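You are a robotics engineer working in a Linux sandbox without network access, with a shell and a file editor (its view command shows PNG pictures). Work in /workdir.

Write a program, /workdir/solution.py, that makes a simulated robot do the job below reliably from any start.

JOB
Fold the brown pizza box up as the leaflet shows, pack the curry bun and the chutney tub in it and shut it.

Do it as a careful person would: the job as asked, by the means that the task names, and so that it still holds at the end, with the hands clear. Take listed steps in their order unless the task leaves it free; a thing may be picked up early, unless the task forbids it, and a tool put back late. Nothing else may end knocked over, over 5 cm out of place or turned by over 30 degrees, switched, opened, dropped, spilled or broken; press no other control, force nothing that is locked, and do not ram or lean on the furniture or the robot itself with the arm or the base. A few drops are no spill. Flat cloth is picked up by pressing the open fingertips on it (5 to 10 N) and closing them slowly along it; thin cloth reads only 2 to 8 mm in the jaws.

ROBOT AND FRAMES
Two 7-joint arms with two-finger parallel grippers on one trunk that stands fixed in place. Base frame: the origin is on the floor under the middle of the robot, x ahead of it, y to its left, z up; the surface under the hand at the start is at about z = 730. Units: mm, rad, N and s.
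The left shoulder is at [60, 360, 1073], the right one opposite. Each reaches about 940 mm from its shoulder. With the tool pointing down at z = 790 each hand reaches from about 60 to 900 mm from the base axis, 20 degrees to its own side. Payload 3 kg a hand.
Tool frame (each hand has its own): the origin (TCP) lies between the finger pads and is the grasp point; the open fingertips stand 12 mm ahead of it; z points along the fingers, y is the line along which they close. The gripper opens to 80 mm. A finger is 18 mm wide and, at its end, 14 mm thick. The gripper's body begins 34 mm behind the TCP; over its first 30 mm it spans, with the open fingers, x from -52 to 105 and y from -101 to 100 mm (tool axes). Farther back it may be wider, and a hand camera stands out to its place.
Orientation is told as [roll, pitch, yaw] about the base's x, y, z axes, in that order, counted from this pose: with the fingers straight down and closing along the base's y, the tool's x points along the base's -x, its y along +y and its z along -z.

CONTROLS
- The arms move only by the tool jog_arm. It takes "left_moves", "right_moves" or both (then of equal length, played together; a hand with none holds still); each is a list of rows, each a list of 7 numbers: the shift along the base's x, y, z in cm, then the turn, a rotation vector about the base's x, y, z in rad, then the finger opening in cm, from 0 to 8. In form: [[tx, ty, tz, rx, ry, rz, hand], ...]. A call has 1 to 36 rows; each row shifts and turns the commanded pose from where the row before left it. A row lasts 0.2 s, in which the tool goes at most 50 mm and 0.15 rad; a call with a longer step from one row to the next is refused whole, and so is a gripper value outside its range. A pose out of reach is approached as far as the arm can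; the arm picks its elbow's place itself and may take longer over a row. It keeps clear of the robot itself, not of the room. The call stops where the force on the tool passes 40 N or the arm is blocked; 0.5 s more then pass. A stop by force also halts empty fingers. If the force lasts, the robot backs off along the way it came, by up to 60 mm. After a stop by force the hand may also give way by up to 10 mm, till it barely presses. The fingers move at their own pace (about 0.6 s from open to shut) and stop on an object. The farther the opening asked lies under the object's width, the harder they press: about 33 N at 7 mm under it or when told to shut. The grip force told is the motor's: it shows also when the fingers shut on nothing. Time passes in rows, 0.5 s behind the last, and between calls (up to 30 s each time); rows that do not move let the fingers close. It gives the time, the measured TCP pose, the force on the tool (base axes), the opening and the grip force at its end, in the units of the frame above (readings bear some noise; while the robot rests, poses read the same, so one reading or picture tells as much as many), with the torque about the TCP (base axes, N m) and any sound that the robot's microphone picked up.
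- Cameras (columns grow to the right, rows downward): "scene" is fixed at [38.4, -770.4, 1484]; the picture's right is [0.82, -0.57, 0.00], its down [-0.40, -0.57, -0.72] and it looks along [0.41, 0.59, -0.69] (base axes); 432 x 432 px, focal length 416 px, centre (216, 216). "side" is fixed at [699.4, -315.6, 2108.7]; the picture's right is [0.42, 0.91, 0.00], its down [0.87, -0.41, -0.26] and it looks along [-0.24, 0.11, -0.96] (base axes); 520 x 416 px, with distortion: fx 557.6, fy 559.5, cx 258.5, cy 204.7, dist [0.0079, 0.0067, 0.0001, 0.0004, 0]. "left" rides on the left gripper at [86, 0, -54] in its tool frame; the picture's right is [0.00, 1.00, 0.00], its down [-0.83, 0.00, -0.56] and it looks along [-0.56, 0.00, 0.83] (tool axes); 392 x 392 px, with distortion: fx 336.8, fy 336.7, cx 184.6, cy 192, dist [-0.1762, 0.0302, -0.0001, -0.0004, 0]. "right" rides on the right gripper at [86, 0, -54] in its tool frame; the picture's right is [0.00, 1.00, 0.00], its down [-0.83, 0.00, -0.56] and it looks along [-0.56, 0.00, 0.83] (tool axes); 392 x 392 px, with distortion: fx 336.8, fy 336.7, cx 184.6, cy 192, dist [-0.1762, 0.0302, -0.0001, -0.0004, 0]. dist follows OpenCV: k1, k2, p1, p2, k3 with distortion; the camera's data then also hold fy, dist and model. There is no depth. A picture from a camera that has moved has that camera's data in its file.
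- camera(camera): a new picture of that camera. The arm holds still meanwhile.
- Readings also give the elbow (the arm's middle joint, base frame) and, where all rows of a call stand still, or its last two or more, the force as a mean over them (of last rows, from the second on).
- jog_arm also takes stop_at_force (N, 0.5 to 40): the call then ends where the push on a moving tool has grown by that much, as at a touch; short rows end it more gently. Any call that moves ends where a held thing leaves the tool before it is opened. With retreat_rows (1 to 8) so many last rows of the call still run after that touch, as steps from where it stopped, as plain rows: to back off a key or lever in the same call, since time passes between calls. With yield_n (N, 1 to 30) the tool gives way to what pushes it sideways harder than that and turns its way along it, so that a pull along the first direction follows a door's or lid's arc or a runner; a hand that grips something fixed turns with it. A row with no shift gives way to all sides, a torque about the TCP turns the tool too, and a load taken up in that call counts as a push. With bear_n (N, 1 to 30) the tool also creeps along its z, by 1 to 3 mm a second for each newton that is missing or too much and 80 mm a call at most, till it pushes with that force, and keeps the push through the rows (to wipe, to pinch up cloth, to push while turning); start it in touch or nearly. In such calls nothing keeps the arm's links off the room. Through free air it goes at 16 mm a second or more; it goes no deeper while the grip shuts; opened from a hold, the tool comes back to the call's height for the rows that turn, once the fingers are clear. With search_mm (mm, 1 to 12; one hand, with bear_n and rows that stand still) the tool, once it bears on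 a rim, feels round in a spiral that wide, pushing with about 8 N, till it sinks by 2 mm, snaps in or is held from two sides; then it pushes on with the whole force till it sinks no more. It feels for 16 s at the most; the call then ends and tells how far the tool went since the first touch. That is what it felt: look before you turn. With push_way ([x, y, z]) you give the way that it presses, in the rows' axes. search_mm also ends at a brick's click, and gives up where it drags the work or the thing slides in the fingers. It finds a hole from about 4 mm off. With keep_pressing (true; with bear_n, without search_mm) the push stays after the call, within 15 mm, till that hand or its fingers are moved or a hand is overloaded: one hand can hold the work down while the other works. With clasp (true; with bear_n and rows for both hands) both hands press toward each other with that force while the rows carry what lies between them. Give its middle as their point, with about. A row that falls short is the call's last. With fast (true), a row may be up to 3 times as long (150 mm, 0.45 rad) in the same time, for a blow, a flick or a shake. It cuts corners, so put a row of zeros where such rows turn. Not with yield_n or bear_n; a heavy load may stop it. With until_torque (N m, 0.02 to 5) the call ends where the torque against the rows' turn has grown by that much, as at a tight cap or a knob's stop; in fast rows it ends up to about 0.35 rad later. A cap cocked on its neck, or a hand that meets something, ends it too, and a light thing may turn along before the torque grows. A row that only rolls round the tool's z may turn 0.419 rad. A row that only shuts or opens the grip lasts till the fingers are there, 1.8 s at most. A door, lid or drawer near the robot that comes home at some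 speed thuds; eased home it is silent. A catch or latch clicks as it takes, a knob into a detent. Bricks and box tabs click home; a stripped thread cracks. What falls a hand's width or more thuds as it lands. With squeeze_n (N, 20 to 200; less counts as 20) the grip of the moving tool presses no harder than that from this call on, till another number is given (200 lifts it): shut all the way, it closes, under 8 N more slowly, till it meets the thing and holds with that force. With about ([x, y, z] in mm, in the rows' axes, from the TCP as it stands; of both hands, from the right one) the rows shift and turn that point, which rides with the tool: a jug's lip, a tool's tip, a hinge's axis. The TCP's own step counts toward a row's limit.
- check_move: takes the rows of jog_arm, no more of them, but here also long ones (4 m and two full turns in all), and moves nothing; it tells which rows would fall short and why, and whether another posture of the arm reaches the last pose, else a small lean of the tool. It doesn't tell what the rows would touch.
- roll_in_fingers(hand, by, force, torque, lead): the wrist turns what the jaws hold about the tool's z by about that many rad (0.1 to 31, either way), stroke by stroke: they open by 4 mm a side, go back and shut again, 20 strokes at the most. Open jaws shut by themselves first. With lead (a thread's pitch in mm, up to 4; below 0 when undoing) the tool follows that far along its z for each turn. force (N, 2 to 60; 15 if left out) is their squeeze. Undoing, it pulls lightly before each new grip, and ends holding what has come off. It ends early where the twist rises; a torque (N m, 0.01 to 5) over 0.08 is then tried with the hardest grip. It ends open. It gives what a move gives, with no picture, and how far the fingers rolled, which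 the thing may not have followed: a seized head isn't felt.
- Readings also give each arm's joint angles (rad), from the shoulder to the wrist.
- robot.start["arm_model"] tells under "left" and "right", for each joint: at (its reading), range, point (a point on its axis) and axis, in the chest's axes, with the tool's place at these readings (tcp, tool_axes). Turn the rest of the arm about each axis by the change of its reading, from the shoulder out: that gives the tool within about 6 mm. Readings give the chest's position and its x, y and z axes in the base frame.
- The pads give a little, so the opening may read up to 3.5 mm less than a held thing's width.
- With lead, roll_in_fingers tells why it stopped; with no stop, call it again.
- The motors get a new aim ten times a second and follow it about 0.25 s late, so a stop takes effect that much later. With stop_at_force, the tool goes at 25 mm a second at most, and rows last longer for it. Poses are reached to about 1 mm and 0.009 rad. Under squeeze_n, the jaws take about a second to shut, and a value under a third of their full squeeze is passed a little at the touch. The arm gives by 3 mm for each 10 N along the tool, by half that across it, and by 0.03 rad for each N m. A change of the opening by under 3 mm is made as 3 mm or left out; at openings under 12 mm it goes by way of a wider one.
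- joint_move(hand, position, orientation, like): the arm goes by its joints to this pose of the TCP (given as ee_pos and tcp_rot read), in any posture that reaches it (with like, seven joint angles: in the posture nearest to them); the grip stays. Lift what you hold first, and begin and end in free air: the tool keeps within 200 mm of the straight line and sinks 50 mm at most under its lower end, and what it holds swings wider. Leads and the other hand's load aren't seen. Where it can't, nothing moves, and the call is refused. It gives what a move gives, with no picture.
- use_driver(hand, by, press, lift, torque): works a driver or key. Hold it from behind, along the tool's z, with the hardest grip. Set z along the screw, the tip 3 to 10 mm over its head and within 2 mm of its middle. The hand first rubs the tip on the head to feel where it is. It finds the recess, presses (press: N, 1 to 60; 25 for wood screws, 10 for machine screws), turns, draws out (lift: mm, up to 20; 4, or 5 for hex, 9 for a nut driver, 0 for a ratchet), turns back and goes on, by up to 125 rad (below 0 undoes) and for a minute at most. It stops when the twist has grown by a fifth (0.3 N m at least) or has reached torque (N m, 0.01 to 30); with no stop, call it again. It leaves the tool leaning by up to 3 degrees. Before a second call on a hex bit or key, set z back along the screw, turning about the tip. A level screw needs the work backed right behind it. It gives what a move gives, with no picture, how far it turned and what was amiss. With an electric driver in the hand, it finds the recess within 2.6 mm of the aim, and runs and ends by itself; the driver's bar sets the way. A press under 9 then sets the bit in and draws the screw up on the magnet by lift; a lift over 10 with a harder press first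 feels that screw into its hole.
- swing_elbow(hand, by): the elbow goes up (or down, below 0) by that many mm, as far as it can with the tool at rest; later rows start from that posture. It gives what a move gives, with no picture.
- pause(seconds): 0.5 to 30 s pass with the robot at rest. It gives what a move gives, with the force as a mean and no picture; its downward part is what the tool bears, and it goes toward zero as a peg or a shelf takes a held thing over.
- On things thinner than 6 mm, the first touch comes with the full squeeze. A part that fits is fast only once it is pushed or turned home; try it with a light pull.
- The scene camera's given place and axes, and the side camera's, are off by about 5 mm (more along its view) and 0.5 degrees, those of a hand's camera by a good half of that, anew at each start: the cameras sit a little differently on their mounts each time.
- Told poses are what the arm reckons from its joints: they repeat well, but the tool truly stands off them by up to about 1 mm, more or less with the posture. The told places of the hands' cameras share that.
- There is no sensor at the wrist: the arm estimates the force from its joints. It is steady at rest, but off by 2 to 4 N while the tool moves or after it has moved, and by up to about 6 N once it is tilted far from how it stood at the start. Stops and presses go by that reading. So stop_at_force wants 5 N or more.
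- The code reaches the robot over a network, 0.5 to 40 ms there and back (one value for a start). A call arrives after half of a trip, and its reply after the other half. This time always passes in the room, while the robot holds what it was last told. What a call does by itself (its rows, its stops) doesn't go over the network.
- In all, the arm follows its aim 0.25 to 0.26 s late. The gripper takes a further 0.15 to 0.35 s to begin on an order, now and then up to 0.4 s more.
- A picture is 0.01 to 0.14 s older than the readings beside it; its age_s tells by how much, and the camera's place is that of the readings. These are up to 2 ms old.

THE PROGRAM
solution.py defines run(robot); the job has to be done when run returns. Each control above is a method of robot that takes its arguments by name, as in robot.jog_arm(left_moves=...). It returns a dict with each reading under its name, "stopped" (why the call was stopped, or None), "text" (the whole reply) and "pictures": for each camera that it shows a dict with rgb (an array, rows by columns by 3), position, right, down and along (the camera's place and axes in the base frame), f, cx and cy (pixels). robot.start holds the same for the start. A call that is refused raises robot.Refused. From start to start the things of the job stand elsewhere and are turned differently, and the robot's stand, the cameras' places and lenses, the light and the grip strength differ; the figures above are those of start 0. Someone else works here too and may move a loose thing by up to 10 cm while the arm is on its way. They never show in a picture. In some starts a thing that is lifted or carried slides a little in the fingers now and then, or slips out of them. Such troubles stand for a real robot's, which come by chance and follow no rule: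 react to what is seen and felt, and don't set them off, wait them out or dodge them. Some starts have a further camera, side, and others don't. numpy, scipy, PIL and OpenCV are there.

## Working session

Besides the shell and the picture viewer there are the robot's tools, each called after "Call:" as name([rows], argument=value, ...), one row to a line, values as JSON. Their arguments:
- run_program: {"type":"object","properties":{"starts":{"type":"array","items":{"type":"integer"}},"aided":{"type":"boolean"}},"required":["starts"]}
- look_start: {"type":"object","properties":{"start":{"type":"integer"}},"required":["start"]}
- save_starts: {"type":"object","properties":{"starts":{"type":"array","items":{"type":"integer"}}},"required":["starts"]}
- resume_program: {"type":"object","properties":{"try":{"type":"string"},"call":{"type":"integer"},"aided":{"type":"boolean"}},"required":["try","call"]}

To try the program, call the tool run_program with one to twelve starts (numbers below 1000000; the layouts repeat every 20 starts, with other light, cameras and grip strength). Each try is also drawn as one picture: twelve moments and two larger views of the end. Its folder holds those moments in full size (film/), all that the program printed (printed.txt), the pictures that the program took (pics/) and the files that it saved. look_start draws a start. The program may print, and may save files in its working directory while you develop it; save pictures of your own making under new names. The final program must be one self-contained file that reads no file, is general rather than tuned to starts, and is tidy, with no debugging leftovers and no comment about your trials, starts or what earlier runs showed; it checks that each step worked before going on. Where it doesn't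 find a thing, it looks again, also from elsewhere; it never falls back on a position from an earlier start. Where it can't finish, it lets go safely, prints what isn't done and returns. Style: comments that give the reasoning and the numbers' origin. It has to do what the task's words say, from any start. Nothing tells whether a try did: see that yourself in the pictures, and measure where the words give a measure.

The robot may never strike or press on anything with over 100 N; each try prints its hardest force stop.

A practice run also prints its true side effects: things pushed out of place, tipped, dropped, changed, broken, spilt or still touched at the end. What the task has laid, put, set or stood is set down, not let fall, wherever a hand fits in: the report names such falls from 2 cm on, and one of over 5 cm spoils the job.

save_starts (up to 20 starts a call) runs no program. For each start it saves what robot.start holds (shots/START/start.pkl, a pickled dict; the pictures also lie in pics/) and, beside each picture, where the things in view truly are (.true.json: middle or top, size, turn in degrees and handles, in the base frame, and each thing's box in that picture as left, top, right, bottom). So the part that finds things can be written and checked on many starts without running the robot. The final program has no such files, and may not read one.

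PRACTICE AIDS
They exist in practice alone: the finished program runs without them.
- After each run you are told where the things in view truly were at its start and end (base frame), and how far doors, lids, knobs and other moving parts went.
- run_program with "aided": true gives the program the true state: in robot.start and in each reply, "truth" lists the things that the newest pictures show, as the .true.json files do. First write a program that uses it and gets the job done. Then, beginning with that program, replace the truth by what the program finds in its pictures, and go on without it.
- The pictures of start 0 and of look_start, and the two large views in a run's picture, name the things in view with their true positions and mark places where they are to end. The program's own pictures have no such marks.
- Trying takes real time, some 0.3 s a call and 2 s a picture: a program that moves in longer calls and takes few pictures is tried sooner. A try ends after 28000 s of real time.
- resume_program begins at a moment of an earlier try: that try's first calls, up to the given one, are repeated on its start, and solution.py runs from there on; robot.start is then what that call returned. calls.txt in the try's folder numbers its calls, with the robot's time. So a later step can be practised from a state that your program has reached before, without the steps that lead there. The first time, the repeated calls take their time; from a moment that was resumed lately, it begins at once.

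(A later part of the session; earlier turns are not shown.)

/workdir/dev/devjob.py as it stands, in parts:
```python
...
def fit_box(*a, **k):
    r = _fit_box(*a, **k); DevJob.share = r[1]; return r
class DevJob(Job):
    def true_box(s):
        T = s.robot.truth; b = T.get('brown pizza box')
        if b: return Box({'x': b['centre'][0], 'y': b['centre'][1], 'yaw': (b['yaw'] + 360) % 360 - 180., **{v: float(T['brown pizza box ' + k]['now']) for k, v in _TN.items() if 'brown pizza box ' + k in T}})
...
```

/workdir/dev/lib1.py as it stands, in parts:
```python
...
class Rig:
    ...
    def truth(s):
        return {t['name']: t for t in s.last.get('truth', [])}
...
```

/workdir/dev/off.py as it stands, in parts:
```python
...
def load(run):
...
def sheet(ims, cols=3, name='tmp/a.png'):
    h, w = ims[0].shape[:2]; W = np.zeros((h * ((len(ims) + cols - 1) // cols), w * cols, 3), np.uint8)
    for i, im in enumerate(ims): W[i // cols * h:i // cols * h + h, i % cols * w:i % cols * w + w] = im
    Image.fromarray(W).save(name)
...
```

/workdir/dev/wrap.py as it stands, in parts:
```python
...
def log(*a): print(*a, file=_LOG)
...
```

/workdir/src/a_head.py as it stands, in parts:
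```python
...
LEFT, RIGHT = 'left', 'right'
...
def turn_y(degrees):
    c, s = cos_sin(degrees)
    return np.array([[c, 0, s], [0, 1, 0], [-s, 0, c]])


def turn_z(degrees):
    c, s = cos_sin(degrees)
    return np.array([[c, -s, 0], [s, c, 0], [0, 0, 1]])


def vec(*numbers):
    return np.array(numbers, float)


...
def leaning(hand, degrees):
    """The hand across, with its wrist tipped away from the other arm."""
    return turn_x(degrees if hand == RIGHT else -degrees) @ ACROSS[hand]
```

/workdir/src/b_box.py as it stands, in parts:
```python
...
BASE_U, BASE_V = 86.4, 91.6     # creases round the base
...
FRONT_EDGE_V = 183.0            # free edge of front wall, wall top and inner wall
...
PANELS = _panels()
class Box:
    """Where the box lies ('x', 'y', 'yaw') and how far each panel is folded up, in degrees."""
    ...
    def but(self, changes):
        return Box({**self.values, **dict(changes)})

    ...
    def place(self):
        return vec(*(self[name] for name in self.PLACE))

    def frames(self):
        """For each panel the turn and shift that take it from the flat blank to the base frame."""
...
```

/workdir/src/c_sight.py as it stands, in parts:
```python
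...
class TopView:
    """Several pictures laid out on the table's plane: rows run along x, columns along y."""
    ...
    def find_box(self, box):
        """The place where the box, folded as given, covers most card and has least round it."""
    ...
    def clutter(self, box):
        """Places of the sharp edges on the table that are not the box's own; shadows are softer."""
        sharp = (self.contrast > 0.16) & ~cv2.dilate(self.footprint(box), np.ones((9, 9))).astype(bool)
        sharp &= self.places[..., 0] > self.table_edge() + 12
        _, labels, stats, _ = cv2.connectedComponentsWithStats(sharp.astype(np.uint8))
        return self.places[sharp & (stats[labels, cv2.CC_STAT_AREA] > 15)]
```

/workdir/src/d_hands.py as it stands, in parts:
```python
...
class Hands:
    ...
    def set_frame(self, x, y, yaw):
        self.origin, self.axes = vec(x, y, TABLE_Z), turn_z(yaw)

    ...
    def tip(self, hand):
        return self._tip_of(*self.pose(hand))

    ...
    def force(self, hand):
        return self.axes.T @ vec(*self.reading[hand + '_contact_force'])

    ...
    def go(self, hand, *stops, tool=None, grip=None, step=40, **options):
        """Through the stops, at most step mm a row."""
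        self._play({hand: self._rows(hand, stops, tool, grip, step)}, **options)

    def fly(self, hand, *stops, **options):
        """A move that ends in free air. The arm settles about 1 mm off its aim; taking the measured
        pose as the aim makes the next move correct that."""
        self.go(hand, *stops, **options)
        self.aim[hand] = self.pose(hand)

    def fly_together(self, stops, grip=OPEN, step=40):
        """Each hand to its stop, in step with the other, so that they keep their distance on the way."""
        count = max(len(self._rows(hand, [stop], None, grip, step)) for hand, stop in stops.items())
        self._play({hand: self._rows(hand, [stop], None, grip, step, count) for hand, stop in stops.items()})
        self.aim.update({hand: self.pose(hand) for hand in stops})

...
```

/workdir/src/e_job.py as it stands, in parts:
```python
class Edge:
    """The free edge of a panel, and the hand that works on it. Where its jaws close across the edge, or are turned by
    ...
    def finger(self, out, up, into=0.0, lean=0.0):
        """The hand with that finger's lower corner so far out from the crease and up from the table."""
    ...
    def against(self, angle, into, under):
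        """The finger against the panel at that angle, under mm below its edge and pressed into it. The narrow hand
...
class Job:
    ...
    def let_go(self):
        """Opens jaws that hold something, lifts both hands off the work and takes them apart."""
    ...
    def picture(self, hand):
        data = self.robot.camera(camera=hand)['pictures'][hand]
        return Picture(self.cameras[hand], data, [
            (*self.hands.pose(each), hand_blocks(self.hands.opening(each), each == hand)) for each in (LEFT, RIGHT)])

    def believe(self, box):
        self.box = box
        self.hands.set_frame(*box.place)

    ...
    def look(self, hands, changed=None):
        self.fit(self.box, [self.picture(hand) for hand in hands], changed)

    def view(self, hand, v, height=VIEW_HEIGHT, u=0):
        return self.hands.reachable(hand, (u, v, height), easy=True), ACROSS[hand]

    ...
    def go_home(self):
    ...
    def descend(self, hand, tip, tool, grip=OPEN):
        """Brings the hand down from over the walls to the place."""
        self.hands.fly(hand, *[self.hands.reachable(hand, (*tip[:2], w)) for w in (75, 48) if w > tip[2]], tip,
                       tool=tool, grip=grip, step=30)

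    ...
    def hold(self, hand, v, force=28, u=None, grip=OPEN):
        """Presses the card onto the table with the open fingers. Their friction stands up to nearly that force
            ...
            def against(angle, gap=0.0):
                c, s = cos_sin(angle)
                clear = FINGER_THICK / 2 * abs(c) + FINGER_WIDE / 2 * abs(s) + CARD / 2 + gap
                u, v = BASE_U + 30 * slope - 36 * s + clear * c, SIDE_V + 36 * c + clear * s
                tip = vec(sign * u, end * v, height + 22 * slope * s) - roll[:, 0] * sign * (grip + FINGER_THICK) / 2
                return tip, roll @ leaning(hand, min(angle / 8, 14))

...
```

```bash
cd /workdir; cp -r src tmp/src_bak6; cat > tmp/study7.py <<'E'

def _setup(self):
    self.robot.truth.update({t['name']: t for t in self.robot.start['truth']})
    self.believe(Box(zip(Box.PLACE, self.true_box().place))); self.go_home()
    self.hands.fly_together({LEFT: self.view(LEFT, 170), RIGHT: self.view(RIGHT, -300)}); self.picture(LEFT)
def _look(self, hands, changed=None):
    T = self.true_box(); self.believe(T.but({k: 0.0 for k in PANELS if abs(T[k]) < 2.5}))
DevJob.look = _look
def _trial(self, name, edge, angles):
    hands, hand, depth = self.hands, edge.hand, edge.depth
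    log('@@', name)
    self.hold(RIGHT, -64); self.look(())
    self.descend(hand, *edge.finger(depth + 7, 8), edge.grip)
    hands.go(hand, *[edge.finger(depth + 6, up) for up in (2.5, *np.arange(1.6, -2.1, -0.9))], step=3)
    level = np.clip(hands.tip(hand)[2] - edge.finger(0, 0)[0][2], -1, 1)
    bite = [edge.against(0, into, -level - up) for into, up in ((-6, 0.8), (3.5, 0.8), (3.5, -2.5), (6, -2.5))]
    hands.go(hand, *bite, step=2.5)
    into = 6
    for _ in range(2):
        into += np.clip((21 - hands.force(hand) @ edge.facing) / 2.8, -3, 4)
        hands.go(hand, edge.against(0, into, 2.5 - level), step=2.5)
    out = []; off = edge.crease - edge.finger(0, -0.5)[0]
    def note():
        T = self.true_box(); c = hands.tip(hand) + off; f = hands.force(hand)
        R, t = T.frames()['inner wall']; e = hands.axes.T @ (R @ vec(0, FRONT_EDGE_V, 0) + t - hands.origin)
        out.append('(v%.1f w%.1f N%.0f Z%.0f %.0f/%.0f/%.0f e%.1f,%.1f)' % (c[1], c[2], f[1], f[2], T['front wall'], T['wall top'], T['inner wall'], e[1], e[2]))
    note()
    for angle in angles:
        hands.go(hand, edge.against(angle, into + angle / 20, 2.5 - level), step=8); note()
    log('@@   ', 'into %.1f' % into, ' '.join(out))
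    hands.go(hand, edge.finger(depth + 8, 16), step=20)
def _soft(self, name, edge, angles):
    try: _trial(self, name, edge, angles)
    except (Failed, self.robot.Refused) as e: log('!!', e); self.let_go(); self.go_home(); self.look(())
def _probe(self):
    H = self.hands; self.let_go()
    for y, w, roll, lean in ((-281, 60, 7, 0), (-281, 60, 15, 0), (-281, 60, 0, 0), (-178, 60, 0, 15), (-178, 60, 10, 15), (-300, 60, 10, 15), (-56, 115, 0, 15), (-56, 60, 10, 15)):
        self.go_home(); H.set_frame(0, 0, 0); H.fly(LEFT, (470, 200, 200)); tool = turn_y(roll) @ leaning(RIGHT, lean)
        H.fly(RIGHT, (430, y, w), tool=tool)
        try: H.fly(RIGHT, (230, y, w), step=10)
        except Failed as e: msg = str(e)[-75:]
        else: msg = ''
        t = H.tip(RIGHT); log('@@ probe', y, w, roll, lean, 'x %.0f dist %.0f' % (t[0], np.linalg.norm(t[:2] - H.SHOULDER[RIGHT])), msg, np.array(H.reading['right_elbow']).round())
        H.fly(RIGHT, (430, y, w))
_D = FRONT_EDGE_V - BASE_V
V = [('turn 20', Edge('front wall', LEFT, (12, BASE_V), (0, 1), _D, turn=20), (3, 6, 9)), ('turn 90', Edge('front wall', LEFT, (0, BASE_V), (0, 1), _D, turn=90), (3, 6, 9)),
     ('turn 20', Edge('front wall', LEFT, (12, BASE_V), (0, 1), _D, turn=20), (6, 13)), ('turn 90', Edge('front wall', LEFT, (0, BASE_V), (0, 1), _D, turn=90), (6, 13, 20, 27, 34))]
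Job.steps = lambda self: [('setup', lambda: _setup(self))] + [(n, lambda n=n, e=e, a=a: _soft(self, n, e, a)) for n, e, a in V] + ([('probe', lambda: _probe(self))] if self.robot.start['truth'] and abs([t for t in self.robot.start['truth'] if t['name'] == 'brown pizza box'][0]['centre'][0] - 425) < 3 else [])
E
./mk tries=1 extra=tmp/study7.py
```

```text
(no output)
```

Call:
run_program(starts=[12,16,7], aided=true)

```text
start 12: the program ran to its end; ended at 219 s after 133 calls; force stops 0; side effects: none; picture: runs/093_start12/film.png
truly, at the start (base frame, mm): brown pizza box middle [425.0, -134.0, 731.0], turned 177.0 degrees; curry bun middle [390.0, 137.0, 757.0], turned 112.0 degrees; brown pizza box inside top [425.0, -135.0, 733.0], turned 177.0 degrees; chutney tub middle [492.0, 179.0, 756.0], turned 112.0 degrees; pizza box leaflet middle [728.0, -242.0, 863.0], turned -90.0 degrees; brown pizza box left lid wing middle [513.0, -362.0, 731.0], turned to 0.0 degrees (shut 90.0, open 0.0); brown pizza box left back ear middle [528.0, -251.0, 731.0], turned to 0.0 degrees (shut 90.0, open 0.0); brown pizza box lid middle [415.0, -355.0, 731.0], turned to 0.0 degrees (shut 90.0, open 0.0); brown pizza box back wall middle [420.0, -247.0, 731.0], turned to -0.0 degrees (shut 90.0, open 0.0); brown pizza box left side middle [533.0, -139.0, 731.0], turned to 0.0 degrees (shut 90.0, open 0.0); brown pizza box lid flap middle [410.0, -458.0, 731.0], turned to 0.0 degrees (shut 90.0, open 0.0); serving board middle [427.0, 152.0, 736.0], turned 112.0 degrees; brown pizza box right lid wing middle [316.0, -353.0, 731.0], turned to 0.0 degrees (shut 90.0, open 0.0); brown pizza box right back ear middle [312.0, -241.0, 731.0], turned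 to 0.0 degrees (shut 90.0, open 0.0); brown pizza box left front ear middle [539.0, -24.0, 731.0], turned to -0.0 degrees (shut 90.0, open 0.0); brown pizza box inner wall middle [433.0, 29.0, 731.0], turned to 0.0 degrees (shut 90.0, open 0.0)
truly, at the end (base frame, mm): brown pizza box middle [426.0, -135.0, 731.0], turned 177.0 degrees; curry bun middle [390.0, 137.0, 757.0], turned 112.0 degrees; brown pizza box inside top [426.0, -136.0, 733.0], turned 177.0 degrees; chutney tub middle [492.0, 179.0, 756.0], turned 112.0 degrees; brown pizza box front wall middle [431.0, -21.0, 732.0], turned to 0.0 degrees (shut 90.0, open 0.0); brown pizza box wall top middle [432.0, 3.0, 732.0], turned to 8.9 degrees (shut 90.0, open 0.0); brown pizza box inner wall middle [434.0, 27.0, 736.0], turned to 0.5 degrees (shut 90.0, open 0.0); brown pizza box left front ear middle [539.0, -25.0, 732.0], turned to -0.0 degrees (shut 90.0, open 0.0); brown pizza box right front ear middle [323.0, -14.0, 732.0], turned to -0.0 degrees (shut 90.0, open 0.0); brown pizza box left side middle [534.0, -140.0, 732.0], turned to 0.1 degrees (shut 90.0, open 0.0); brown pizza box right side middle [318.0, -129.0, 732.0], turned to 0.1 degrees (shut 90.0, open 0.0); brown pizza box back wall middle [421.0, -248.0, 732.0], turned to 0.0 degrees (shut 90.0, open 0.0); serving board middle [427.0, 152.0, 736.0], turned 112.0 degrees; brown pizza box left back ear middle [528.0, -252.0, 732.0], turned to 0.2 degrees (shut 90.0, open 0.0); brown pizza box right back ear middle [313.0, -242.0, 732.0], turned to 0.2 degrees (shut 90.0, open 0.0); brown pizza box lid middle [415.0, -356.0, 732.0], turned to -0.0 degrees (shut 90.0, open 0.0)
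truly, parts that move: brown pizza box left lid wing turns from 90 (shut) to 0 (open) degrees: 0 at the start, 0 to 0 on the way, -0 at the end; brown pizza box left back ear turns from 90 (shut) to 0 (open) degrees: 0 at the start, 0 to 0.2 on the way, 0.2 at the end; brown pizza box lid turns from 90 (shut) to 0 (open) degrees: 0 at the start, -0.2 to 0 on the way, -0 at the end; brown pizza box back wall turns from 90 (shut) to 0 (open) degrees: -0 at the start, -0 to 0.2 on the way, 0 at the end; brown pizza box left side turns from 90 (shut) to 0 (open) degrees: 0 at the start, 0 to 0.1 on the way, 0.1 at the end; brown pizza box lid flap turns from 90 (shut) to 0 (open) degrees: 0 at the start, 0 to 0 on the way, 0 at the end; brown pizza box right lid wing turns from 90 (shut) to 0 (open) degrees: 0 at the start, 0 to 0 on the way, -0 at the end; brown pizza box right back ear turns from 90 (shut) to 0 (open) degrees: 0 at the start, 0 to 0.2 on the way, 0.2 at the end
The box is folded, packed and shut.

start 16: the program ran to its end; ended at 86 s after 57 calls; force stops 4, the hardest at 40 N; side effects: none; picture: runs/093_start16/film.png
truly, at the start (base frame, mm): brown pizza box middle [411.0, -132.0, 732.0], turned 170.0 degrees; curry bun middle [513.0, 169.0, 757.0], turned -58.0 degrees; brown pizza box inside top [411.0, -134.0, 733.0], turned 170.0 degrees; chutney tub middle [420.0, 110.0, 757.0], turned -58.0 degrees; serving board middle [479.0, 147.0, 736.0], turned -58.0 degrees; brown pizza box inner wall middle [438.0, 28.0, 731.0], turned to -0.0 degrees (shut 90.0, open 0.0); brown pizza box wall top middle [434.0, 4.0, 732.0], turned to -0.0 degrees (shut 90.0, open 0.0); brown pizza box left front ear middle [537.0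, -36.0, 732.0], turned to -0.0 degrees (shut 90.0, open 0.0); brown pizza box front wall middle [430.0, -20.0, 732.0], turned to 0.0 degrees (shut 90.0, open 0.0); brown pizza box left side middle [518.0, -150.0, 732.0], turned to -0.0 degrees (shut 90.0, open 0.0); brown pizza box left back ear middle [499.0, -261.0, 732.0], turned to 0.0 degrees (shut 90.0, open 0.0); pizza box leaflet middle [719.0, -248.0, 863.0], turned -93.0 degrees; brown pizza box back wall middle [392.0, -244.0, 731.0], turned to 0.0 degrees (shut 90.0, open 0.0); brown pizza box right front ear middle [324.0, -1.0, 732.0], turned to -0.0 degrees (shut 90.0, open 0.0); brown pizza box left lid wing middle [471.0, -369.0, 731.0], turned to 0.0 degrees (shut 90.0, open 0.0); brown pizza box right side middle [304.0, -114.0, 732.0], turned to 0.0 degrees (shut 90.0, open 0.0)
truly, at the end (base frame, mm): brown pizza box middle [411.0, -132.0, 732.0], turned 170.0 degrees; curry bun middle [513.0, 169.0, 757.0], turned -58.0 degrees; brown pizza box inside top [411.0, -133.0, 733.0], turned 170.0 degrees; chutney tub middle [420.0, 110.0, 757.0], turned -58.0 degrees; brown pizza box left lid wing middle [471.0, -369.0, 732.0], turned to -0.0 degrees (shut 90.0, open 0.0); brown pizza box inner wall middle [438.0, 29.0, 732.0], turned to 0.1 degrees (shut 90.0, open 0.0); brown pizza box wall top middle [434.0, 5.0, 732.0], turned to -0.2 degrees (shut 90.0, open 0.0); serving board middle [479.0, 147.0, 736.0], turned -58.0 degrees; brown pizza box front wall middle [430.0, -20.0, 732.0], turned to 0.0 degrees (shut 90.0, open 0.0); brown pizza box lid middle [374.0, -350.0, 732.0], turned to -0.1 degrees (shut 90.0, open 0.0); brown pizza box left back ear middle [499.0, -261.0, 732.0], turned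 to 0.1 degrees (shut 90.0, open 0.0); brown pizza box left front ear middle [537.0, -36.0, 732.0], turned to -0.0 degrees (shut 90.0, open 0.0); brown pizza box lid flap middle [357.0, -452.0, 732.0], turned to 0.0 degrees (shut 90.0, open 0.0); brown pizza box back wall middle [392.0, -243.0, 732.0], turned to 0.1 degrees (shut 90.0, open 0.0); brown pizza box right front ear middle [324.0, 0.0, 732.0], turned to -0.0 degrees (shut 90.0, open 0.0); pizza box leaflet middle [719.0, -248.0, 863.0], turned -93.0 degrees
truly, parts that move: brown pizza box inner wall turns from 90 (shut) to 0 (open) degrees: -0 at the start, -0 to 0.1 on the way, 0.1 at the end; brown pizza box wall top turns from 90 (shut) to 0 (open) degrees: -0 at the start, -0.2 to -0 on the way, -0.2 at the end; brown pizza box left front ear turns from 90 (shut) to 0 (open) degrees: -0 at the start, -0 to -0 on the way, -0 at the end; brown pizza box front wall turns from 90 (shut) to 0 (open) degrees: 0 at the start, 0 to 0 on the way, 0 at the end; brown pizza box left side turns from 90 (shut) to 0 (open) degrees: -0 at the start, -0 to 0.1 on the way, 0.1 at the end; brown pizza box left back ear turns from 90 (shut) to 0 (open) degrees: 0 at the start, 0 to 0.1 on the way, 0.1 at the end; brown pizza box back wall turns from 90 (shut) to 0 (open) degrees: 0 at the start, 0 to 0.1 on the way, 0.1 at the end; brown pizza box right front ear turns from 90 (shut) to 0 (open) degrees: -0 at the start, -0 to -0 on the way, -0 at the end
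The box is folded, packed and shut.

start 7: the program ran to its end; ended at 70 s after 52 calls; force stops 0; side effects: bun box is still touched; picture: runs/093_start7/film.png
truly, at the start (base frame, mm): brown pizza box middle [524.0, -155.0, 731.0], turned 179.0 degrees; curry bun middle [511.0, 248.0, 757.0], turned 77.0 degrees; brown pizza box inside top [524.0, -157.0, 733.0], turned 179.0 degrees; chutney tub middle [618.0, 224.0, 756.0], turned 77.0 degrees; brown pizza box back wall middle [522.0, -268.0, 731.0], turned to -0.0 degrees (shut 90.0, open 0.0); pizza box leaflet middle [757.0, -209.0, 863.0], turned -92.0 degrees; brown pizza box left back ear middle [630.0, -269.0, 731.0], turned to 0.0 degrees (shut 90.0, open 0.0); brown pizza box left side middle [632.0, -157.0, 731.0], turned to 0.0 degrees (shut 90.0, open 0.0); brown pizza box right back ear middle [414.0, -266.0, 731.0], turned to 0.0 degrees (shut 90.0, open 0.0); serving board middle [550.0, 239.0, 736.0], turned 77.0 degrees; brown pizza box right side middle [416.0, -153.0, 731.0], turned to 0.0 degrees (shut 90.0, open 0.0); brown pizza box lid middle [521.0, -376.0, 731.0], turned to 0.0 degrees (shut 90.0, open 0.0); brown pizza box front wall middle [526.0, -42.0, 731.0], turned to -0.0 degrees (shut 90.0, open 0.0); brown pizza box left lid wing middle [619.0, -381.0, 731.0], turned to 0.0 degrees (shut 90.0, open 0.0); brown pizza box right lid wing middle [422.0, -378.0, 731.0], turned to 0.0 degrees (shut 90.0, open 0.0); brown pizza box wall top middle [526.0, -17.0, 731.0], turned to 0.0 degrees (shut 90.0, open 0.0)
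truly, at the end (base frame, mm): brown pizza box middle [526.0, -157.0, 731.0], turned 179.0 degrees; curry bun middle [511.0, 248.0, 757.0], turned 77.0 degrees; brown pizza box inside top [526.0, -159.0, 733.0], turned 179.0 degrees; chutney tub middle [618.0, 224.0, 756.0], turned 77.0 degrees; brown pizza box inner wall middle [530.0, 5.0, 736.0], turned to 0.3 degrees (shut 90.0, open 0.0); brown pizza box wall top middle [529.0, -19.0, 732.0], turned to 8.5 degrees (shut 90.0, open 0.0); brown pizza box front wall middle [529.0, -44.0, 731.0], turned to -0.0 degrees (shut 90.0, open 0.0); brown pizza box back wall middle [524.0, -270.0, 731.0], turned to 0.2 degrees (shut 90.0, open 0.0); brown pizza box right front ear middle [421.0, -39.0, 732.0], turned to -0.0 degrees (shut 90.0, open 0.0); brown pizza box left back ear middle [632.0, -272.0, 732.0], turned to 0.1 degrees (shut 90.0, open 0.0); brown pizza box right back ear middle [416.0, -267.0, 732.0], turned to 0.1 degrees (shut 90.0, open 0.0); brown pizza box left side middle [634.0, -160.0, 732.0], turned to 0.1 degrees (shut 90.0, open 0.0); brown pizza box left front ear middle [637.0, -44.0, 732.0], turned to -0.0 degrees (shut 90.0, open 0.0); brown pizza box right side middle [418.0, -155.0, 732.0], turned to 0.1 degrees (shut 90.0, open 0.0); brown pizza box lid middle [521.0, -378.0, 732.0], turned to -0.2 degrees (shut 90.0, open 0.0); brown pizza box left lid wing middle [620.0, -384.0, 732.0], turned to -0.0 degrees (shut 90.0, open 0.0)
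truly, parts that move: brown pizza box back wall turns from 90 (shut) to 0 (open) degrees: -0 at the start, -0 to 0.2 on the way, 0.2 at the end; brown pizza box left back ear turns from 90 (shut) to 0 (open) degrees: 0 at the start, 0 to 0.1 on the way, 0.1 at the end; brown pizza box left side turns from 90 (shut) to 0 (open) degrees: 0 at the start, 0 to 0.1 on the way, 0.1 at the end; brown pizza box right back ear turns from 90 (shut) to 0 (open) degrees: 0 at the start, 0 to 0.1 on the way, 0.1 at the end; brown pizza box right side turns from 90 (shut) to 0 (open) degrees: 0 at the start, 0 to 0.1 on the way, 0.1 at the end; brown pizza box lid turns from 90 (shut) to 0 (open) degrees: 0 at the start, -0.2 to 0 on the way, -0.2 at the end; brown pizza box front wall turns from 90 (shut) to 0 (open) degrees: -0 at the start, -0 to 5.6 on the way, -0 at the end; brown pizza box left lid wing turns from 90 (shut) to 0 (open) degrees: 0 at the start, 0 to 0 on the way, -0 at the end
The box is folded, packed and shut.
```

```bash
cd /workdir; for s in 12 7 16; do ./lg 093_start$s "@@|!!|STOP" 330; done
```

```text
@@ turn 20
@@    into 10.2 (v180.0 w0.1 N21 Z10 -0/-0/0 e182.0,0.0) (v179.2 w0.7 N17 Z0 0/0/0 e182.0,0.4) (v178.9 w5.5 N16 Z-0 2/2/1 e182.0,5.2) (v178.3 w11.2 N16 Z2 3/5/4 e181.4,11.0)
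@@ turn 90
@@    into 8.1 (v181.9 w-0.5 N21 Z13 -0/0/0 e183.0,0.5) (v181.5 w0.9 N18 Z3 1/0/0 e183.0,1.8) (v181.2 w5.3 N16 Z2 3/1/0 e181.9,6.3) (v180.5 w10.9 N18 Z2 4/4/4 e181.3,12.1)
@@ turn 20
@@    into 9.7 (v181.1 w0.1 N20 Z13 -0/-0/0 e183.0,0.0) (v180.5 w4.5 N18 Z0 2/1/1 e183.0,4.2) (v178.3 w16.6 N16 Z2 2/9/9 e180.9,16.7)
@@ turn 90
@@    into 10.2 (v182.1 w-0.4 N20 Z12 -0/0/-0 e183.1,0.0) (v181.0 w5.4 N19 Z2 3/1/1 e182.0,5.8) (v177.7 w17.9 N16 Z4 -0/12/12 e178.8,18.7) (v172.3 w28.8 N11 Z3 1/22/15 e173.4,29.5) (v166.1 w38.5 N7 Z1 4/30/15 e167.3,39.2) (v158.2 w47.7 N-0 Z-1 -0/9/0 e181.7,7.8)
@@ probe -281 60 7 0 x 268 dist 223 17: joint 4 at its end (1 is at the shoulder); short by 9.0 mm and 0.0 rad) [ -79. -115. 1238.]
@@ probe -281 60 15 0 x 239 dist 196 20: joint 4 at its end (1 is at the shoulder); short by 9.0 mm and 0.0 rad) [-121. -101. 1155.]
[85] logged R(350.1 -282.0 59.8) F(1 1 0) STOP stopped in row 10 (right hand): the arm was blocked (arm near the robot's body); the commanded pose is now the SHORT row 10 (row 10: the arm would meet the robot's body; short by 10.0 mm and 0.0 rad)
@@ probe -281 60 0 0 x 350 dist 300 (row 10: the arm would meet the robot's body; short by 10.0 mm and 0.0 rad) [ 164. -368. 1383.]
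@@ probe -178 60 0 15 x 230 dist 249  [ 221. -439. 1346.]
@@ probe -178 60 10 15 x 230 dist 249  [ 147. -333. 1387.]
@@ probe -300 60 10 15 x 269 dist 218 7: joint 4 at its end (1 is at the shoulder); short by 10.0 mm and 0.0 rad) [  11. -106. 1273.]
@@ probe -56 115 0 15 x 231 dist 348  [ 159. -364. 1384.]
@@ probe -56 60 10 15 x 230 dist 348  [ 294. -426. 1292.]
@@ turn 20
@@    into 10.3 (v180.0 w0.4 N21 Z9 -0/-0/0 e183.0,0.0) (v180.0 w1.2 N17 Z-0 0/-0/0 e182.0,0.6) (v179.7 w6.3 N17 Z-0 2/2/1 e181.9,5.6) (v178.8 w11.0 N17 Z1 3/4/4 e181.5,10.5)
@@ turn 90
@@    into 8.5 (v181.8 w0.3 N20 Z9 -0/0/0 e183.0,0.5) (v181.2 w0.9 N18 Z1 0/0/0 e182.0,1.3) (v181.3 w5.8 N16 Z1 3/1/0 e181.9,6.2) (v180.3 w11.4 N16 Z1 4/4/3 e181.4,11.9)
@@ turn 20
@@    into 10.5 (v180.4 w0.6 N20 Z9 -0/-0/0 e183.0,0.0) (v179.7 w5.7 N19 Z-0 2/1/1 e183.0,5.0) (v177.5 w17.9 N17 Z4 2/10/10 e180.6,17.6)
@@ turn 90
@@    into 8.7 (v182.0 w0.2 N19 Z8 -0/-0/-0 e183.0,0.0) (v181.6 w5.3 N20 Z1 2/1/0 e183.0,4.8) (v178.6 w17.7 N18 Z2 1/10/10 e180.5,17.5) (v173.4 w28.9 N12 Z4 2/20/15 e175.1,28.9) (v167.4 w39.2 N9 Z2 6/27/15 e169.2,39.1) (v158.9 w48.7 N1 Z1 -0/8/0 e182.7,7.4)
@@ turn 20
[16] logged L(-25.5 186.5 12.5) F(1 2 3) STOP stopped in row 8 (left hand): the force on the tool passed its limit at 40 N (the readings are from after the 
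!! stopped in row 8 (left hand): the force on the tool passed its limit at 40 N (the readings are from after the stop); the commanded pose is now the measured one
@@ turn 90
[27] descend L(-8.2 149.4 14.8) F(-1 -0 2) STOP stopped in row 16 (left hand): the force on the tool passed its limit at 40 N (the readings are from after the
!! stopped in row 16 (left hand): the force on the tool passed its limit at 40 N (the readings are from after the stop); the commanded pose is now the measured one
@@ turn 20
[39] descend L(-28.7 184.8 15.0) F(-2 2 2) STOP stopped in row 7 (left hand): the force on the tool passed its limit at 40 N (the readings are from after the 
!! stopped in row 7 (left hand): the force on the tool passed its limit at 40 N (the readings are from after the stop); the commanded pose is now the measured one
@@ turn 90
[50] descend L(-9.8 150.2 14.7) F(-3 0 4) STOP stopped in row 16 (left hand): the force on the tool passed its limit at 40 N (the readings are from after the
!! stopped in row 16 (left hand): the force on the tool passed its limit at 40 N (the readings are from after the stop); the commanded pose is now the measured one
```

```bash
cd /workdir; cat > tmp/v1.py <<'E'
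exec(open('dev/off.py').read())
ims = []
for run in ('092_start25', '092_start23', '089_start30', '092_start34', '092_start40', '089_start39'):
    S, cams = load(run); P = [d['P'] for d in S[:4]]
    top = TopView(P); box = fit_box(top.find_box(Box()), P, {'x': 20, 'y': 20, 'yaw': 5})[0]
    im = np.clip(top.rgb, 0, 255).astype(np.uint8); c = top.clutter(box); ij = ((c - top.CORNER) / top.CELL).astype(int); im[ij[:, 0], ij[:, 1]] = (255, 0, 0)
    ims.append(np.ascontiguousarray(im[50:330, 90:570][::-1, ::-1]))
    own = (c - box.place[:2]) @ turn_z(box['yaw'])[:2, :2]
    print(run, box.place, 'nearest to near ear', np.linalg.norm(own - np.clip(own, (-130, 0), (-86, 145)), axis=1).min())
sheet(ims, 2)
E
python3 tmp/v1.py
```

```text
092_start25 [ 445.57 -152.64  -17.98] nearest to near ear 2.6792865668312578
092_start23 [376.33 -83.65  -9.07] nearest to near ear 68.97737278851031
089_start30 [ 352.62 -223.19    3.38] nearest to near ear 164.83799448347648
092_start34 [ 468.38 -187.42   15.18] nearest to near ear 141.86419194750616
092_start40 [ 388.32 -232.93    3.07] nearest to near ear 210.7677298898896
089_start39 [ 424.29 -156.79   28.22] nearest to near ear 181.30747379208398
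```

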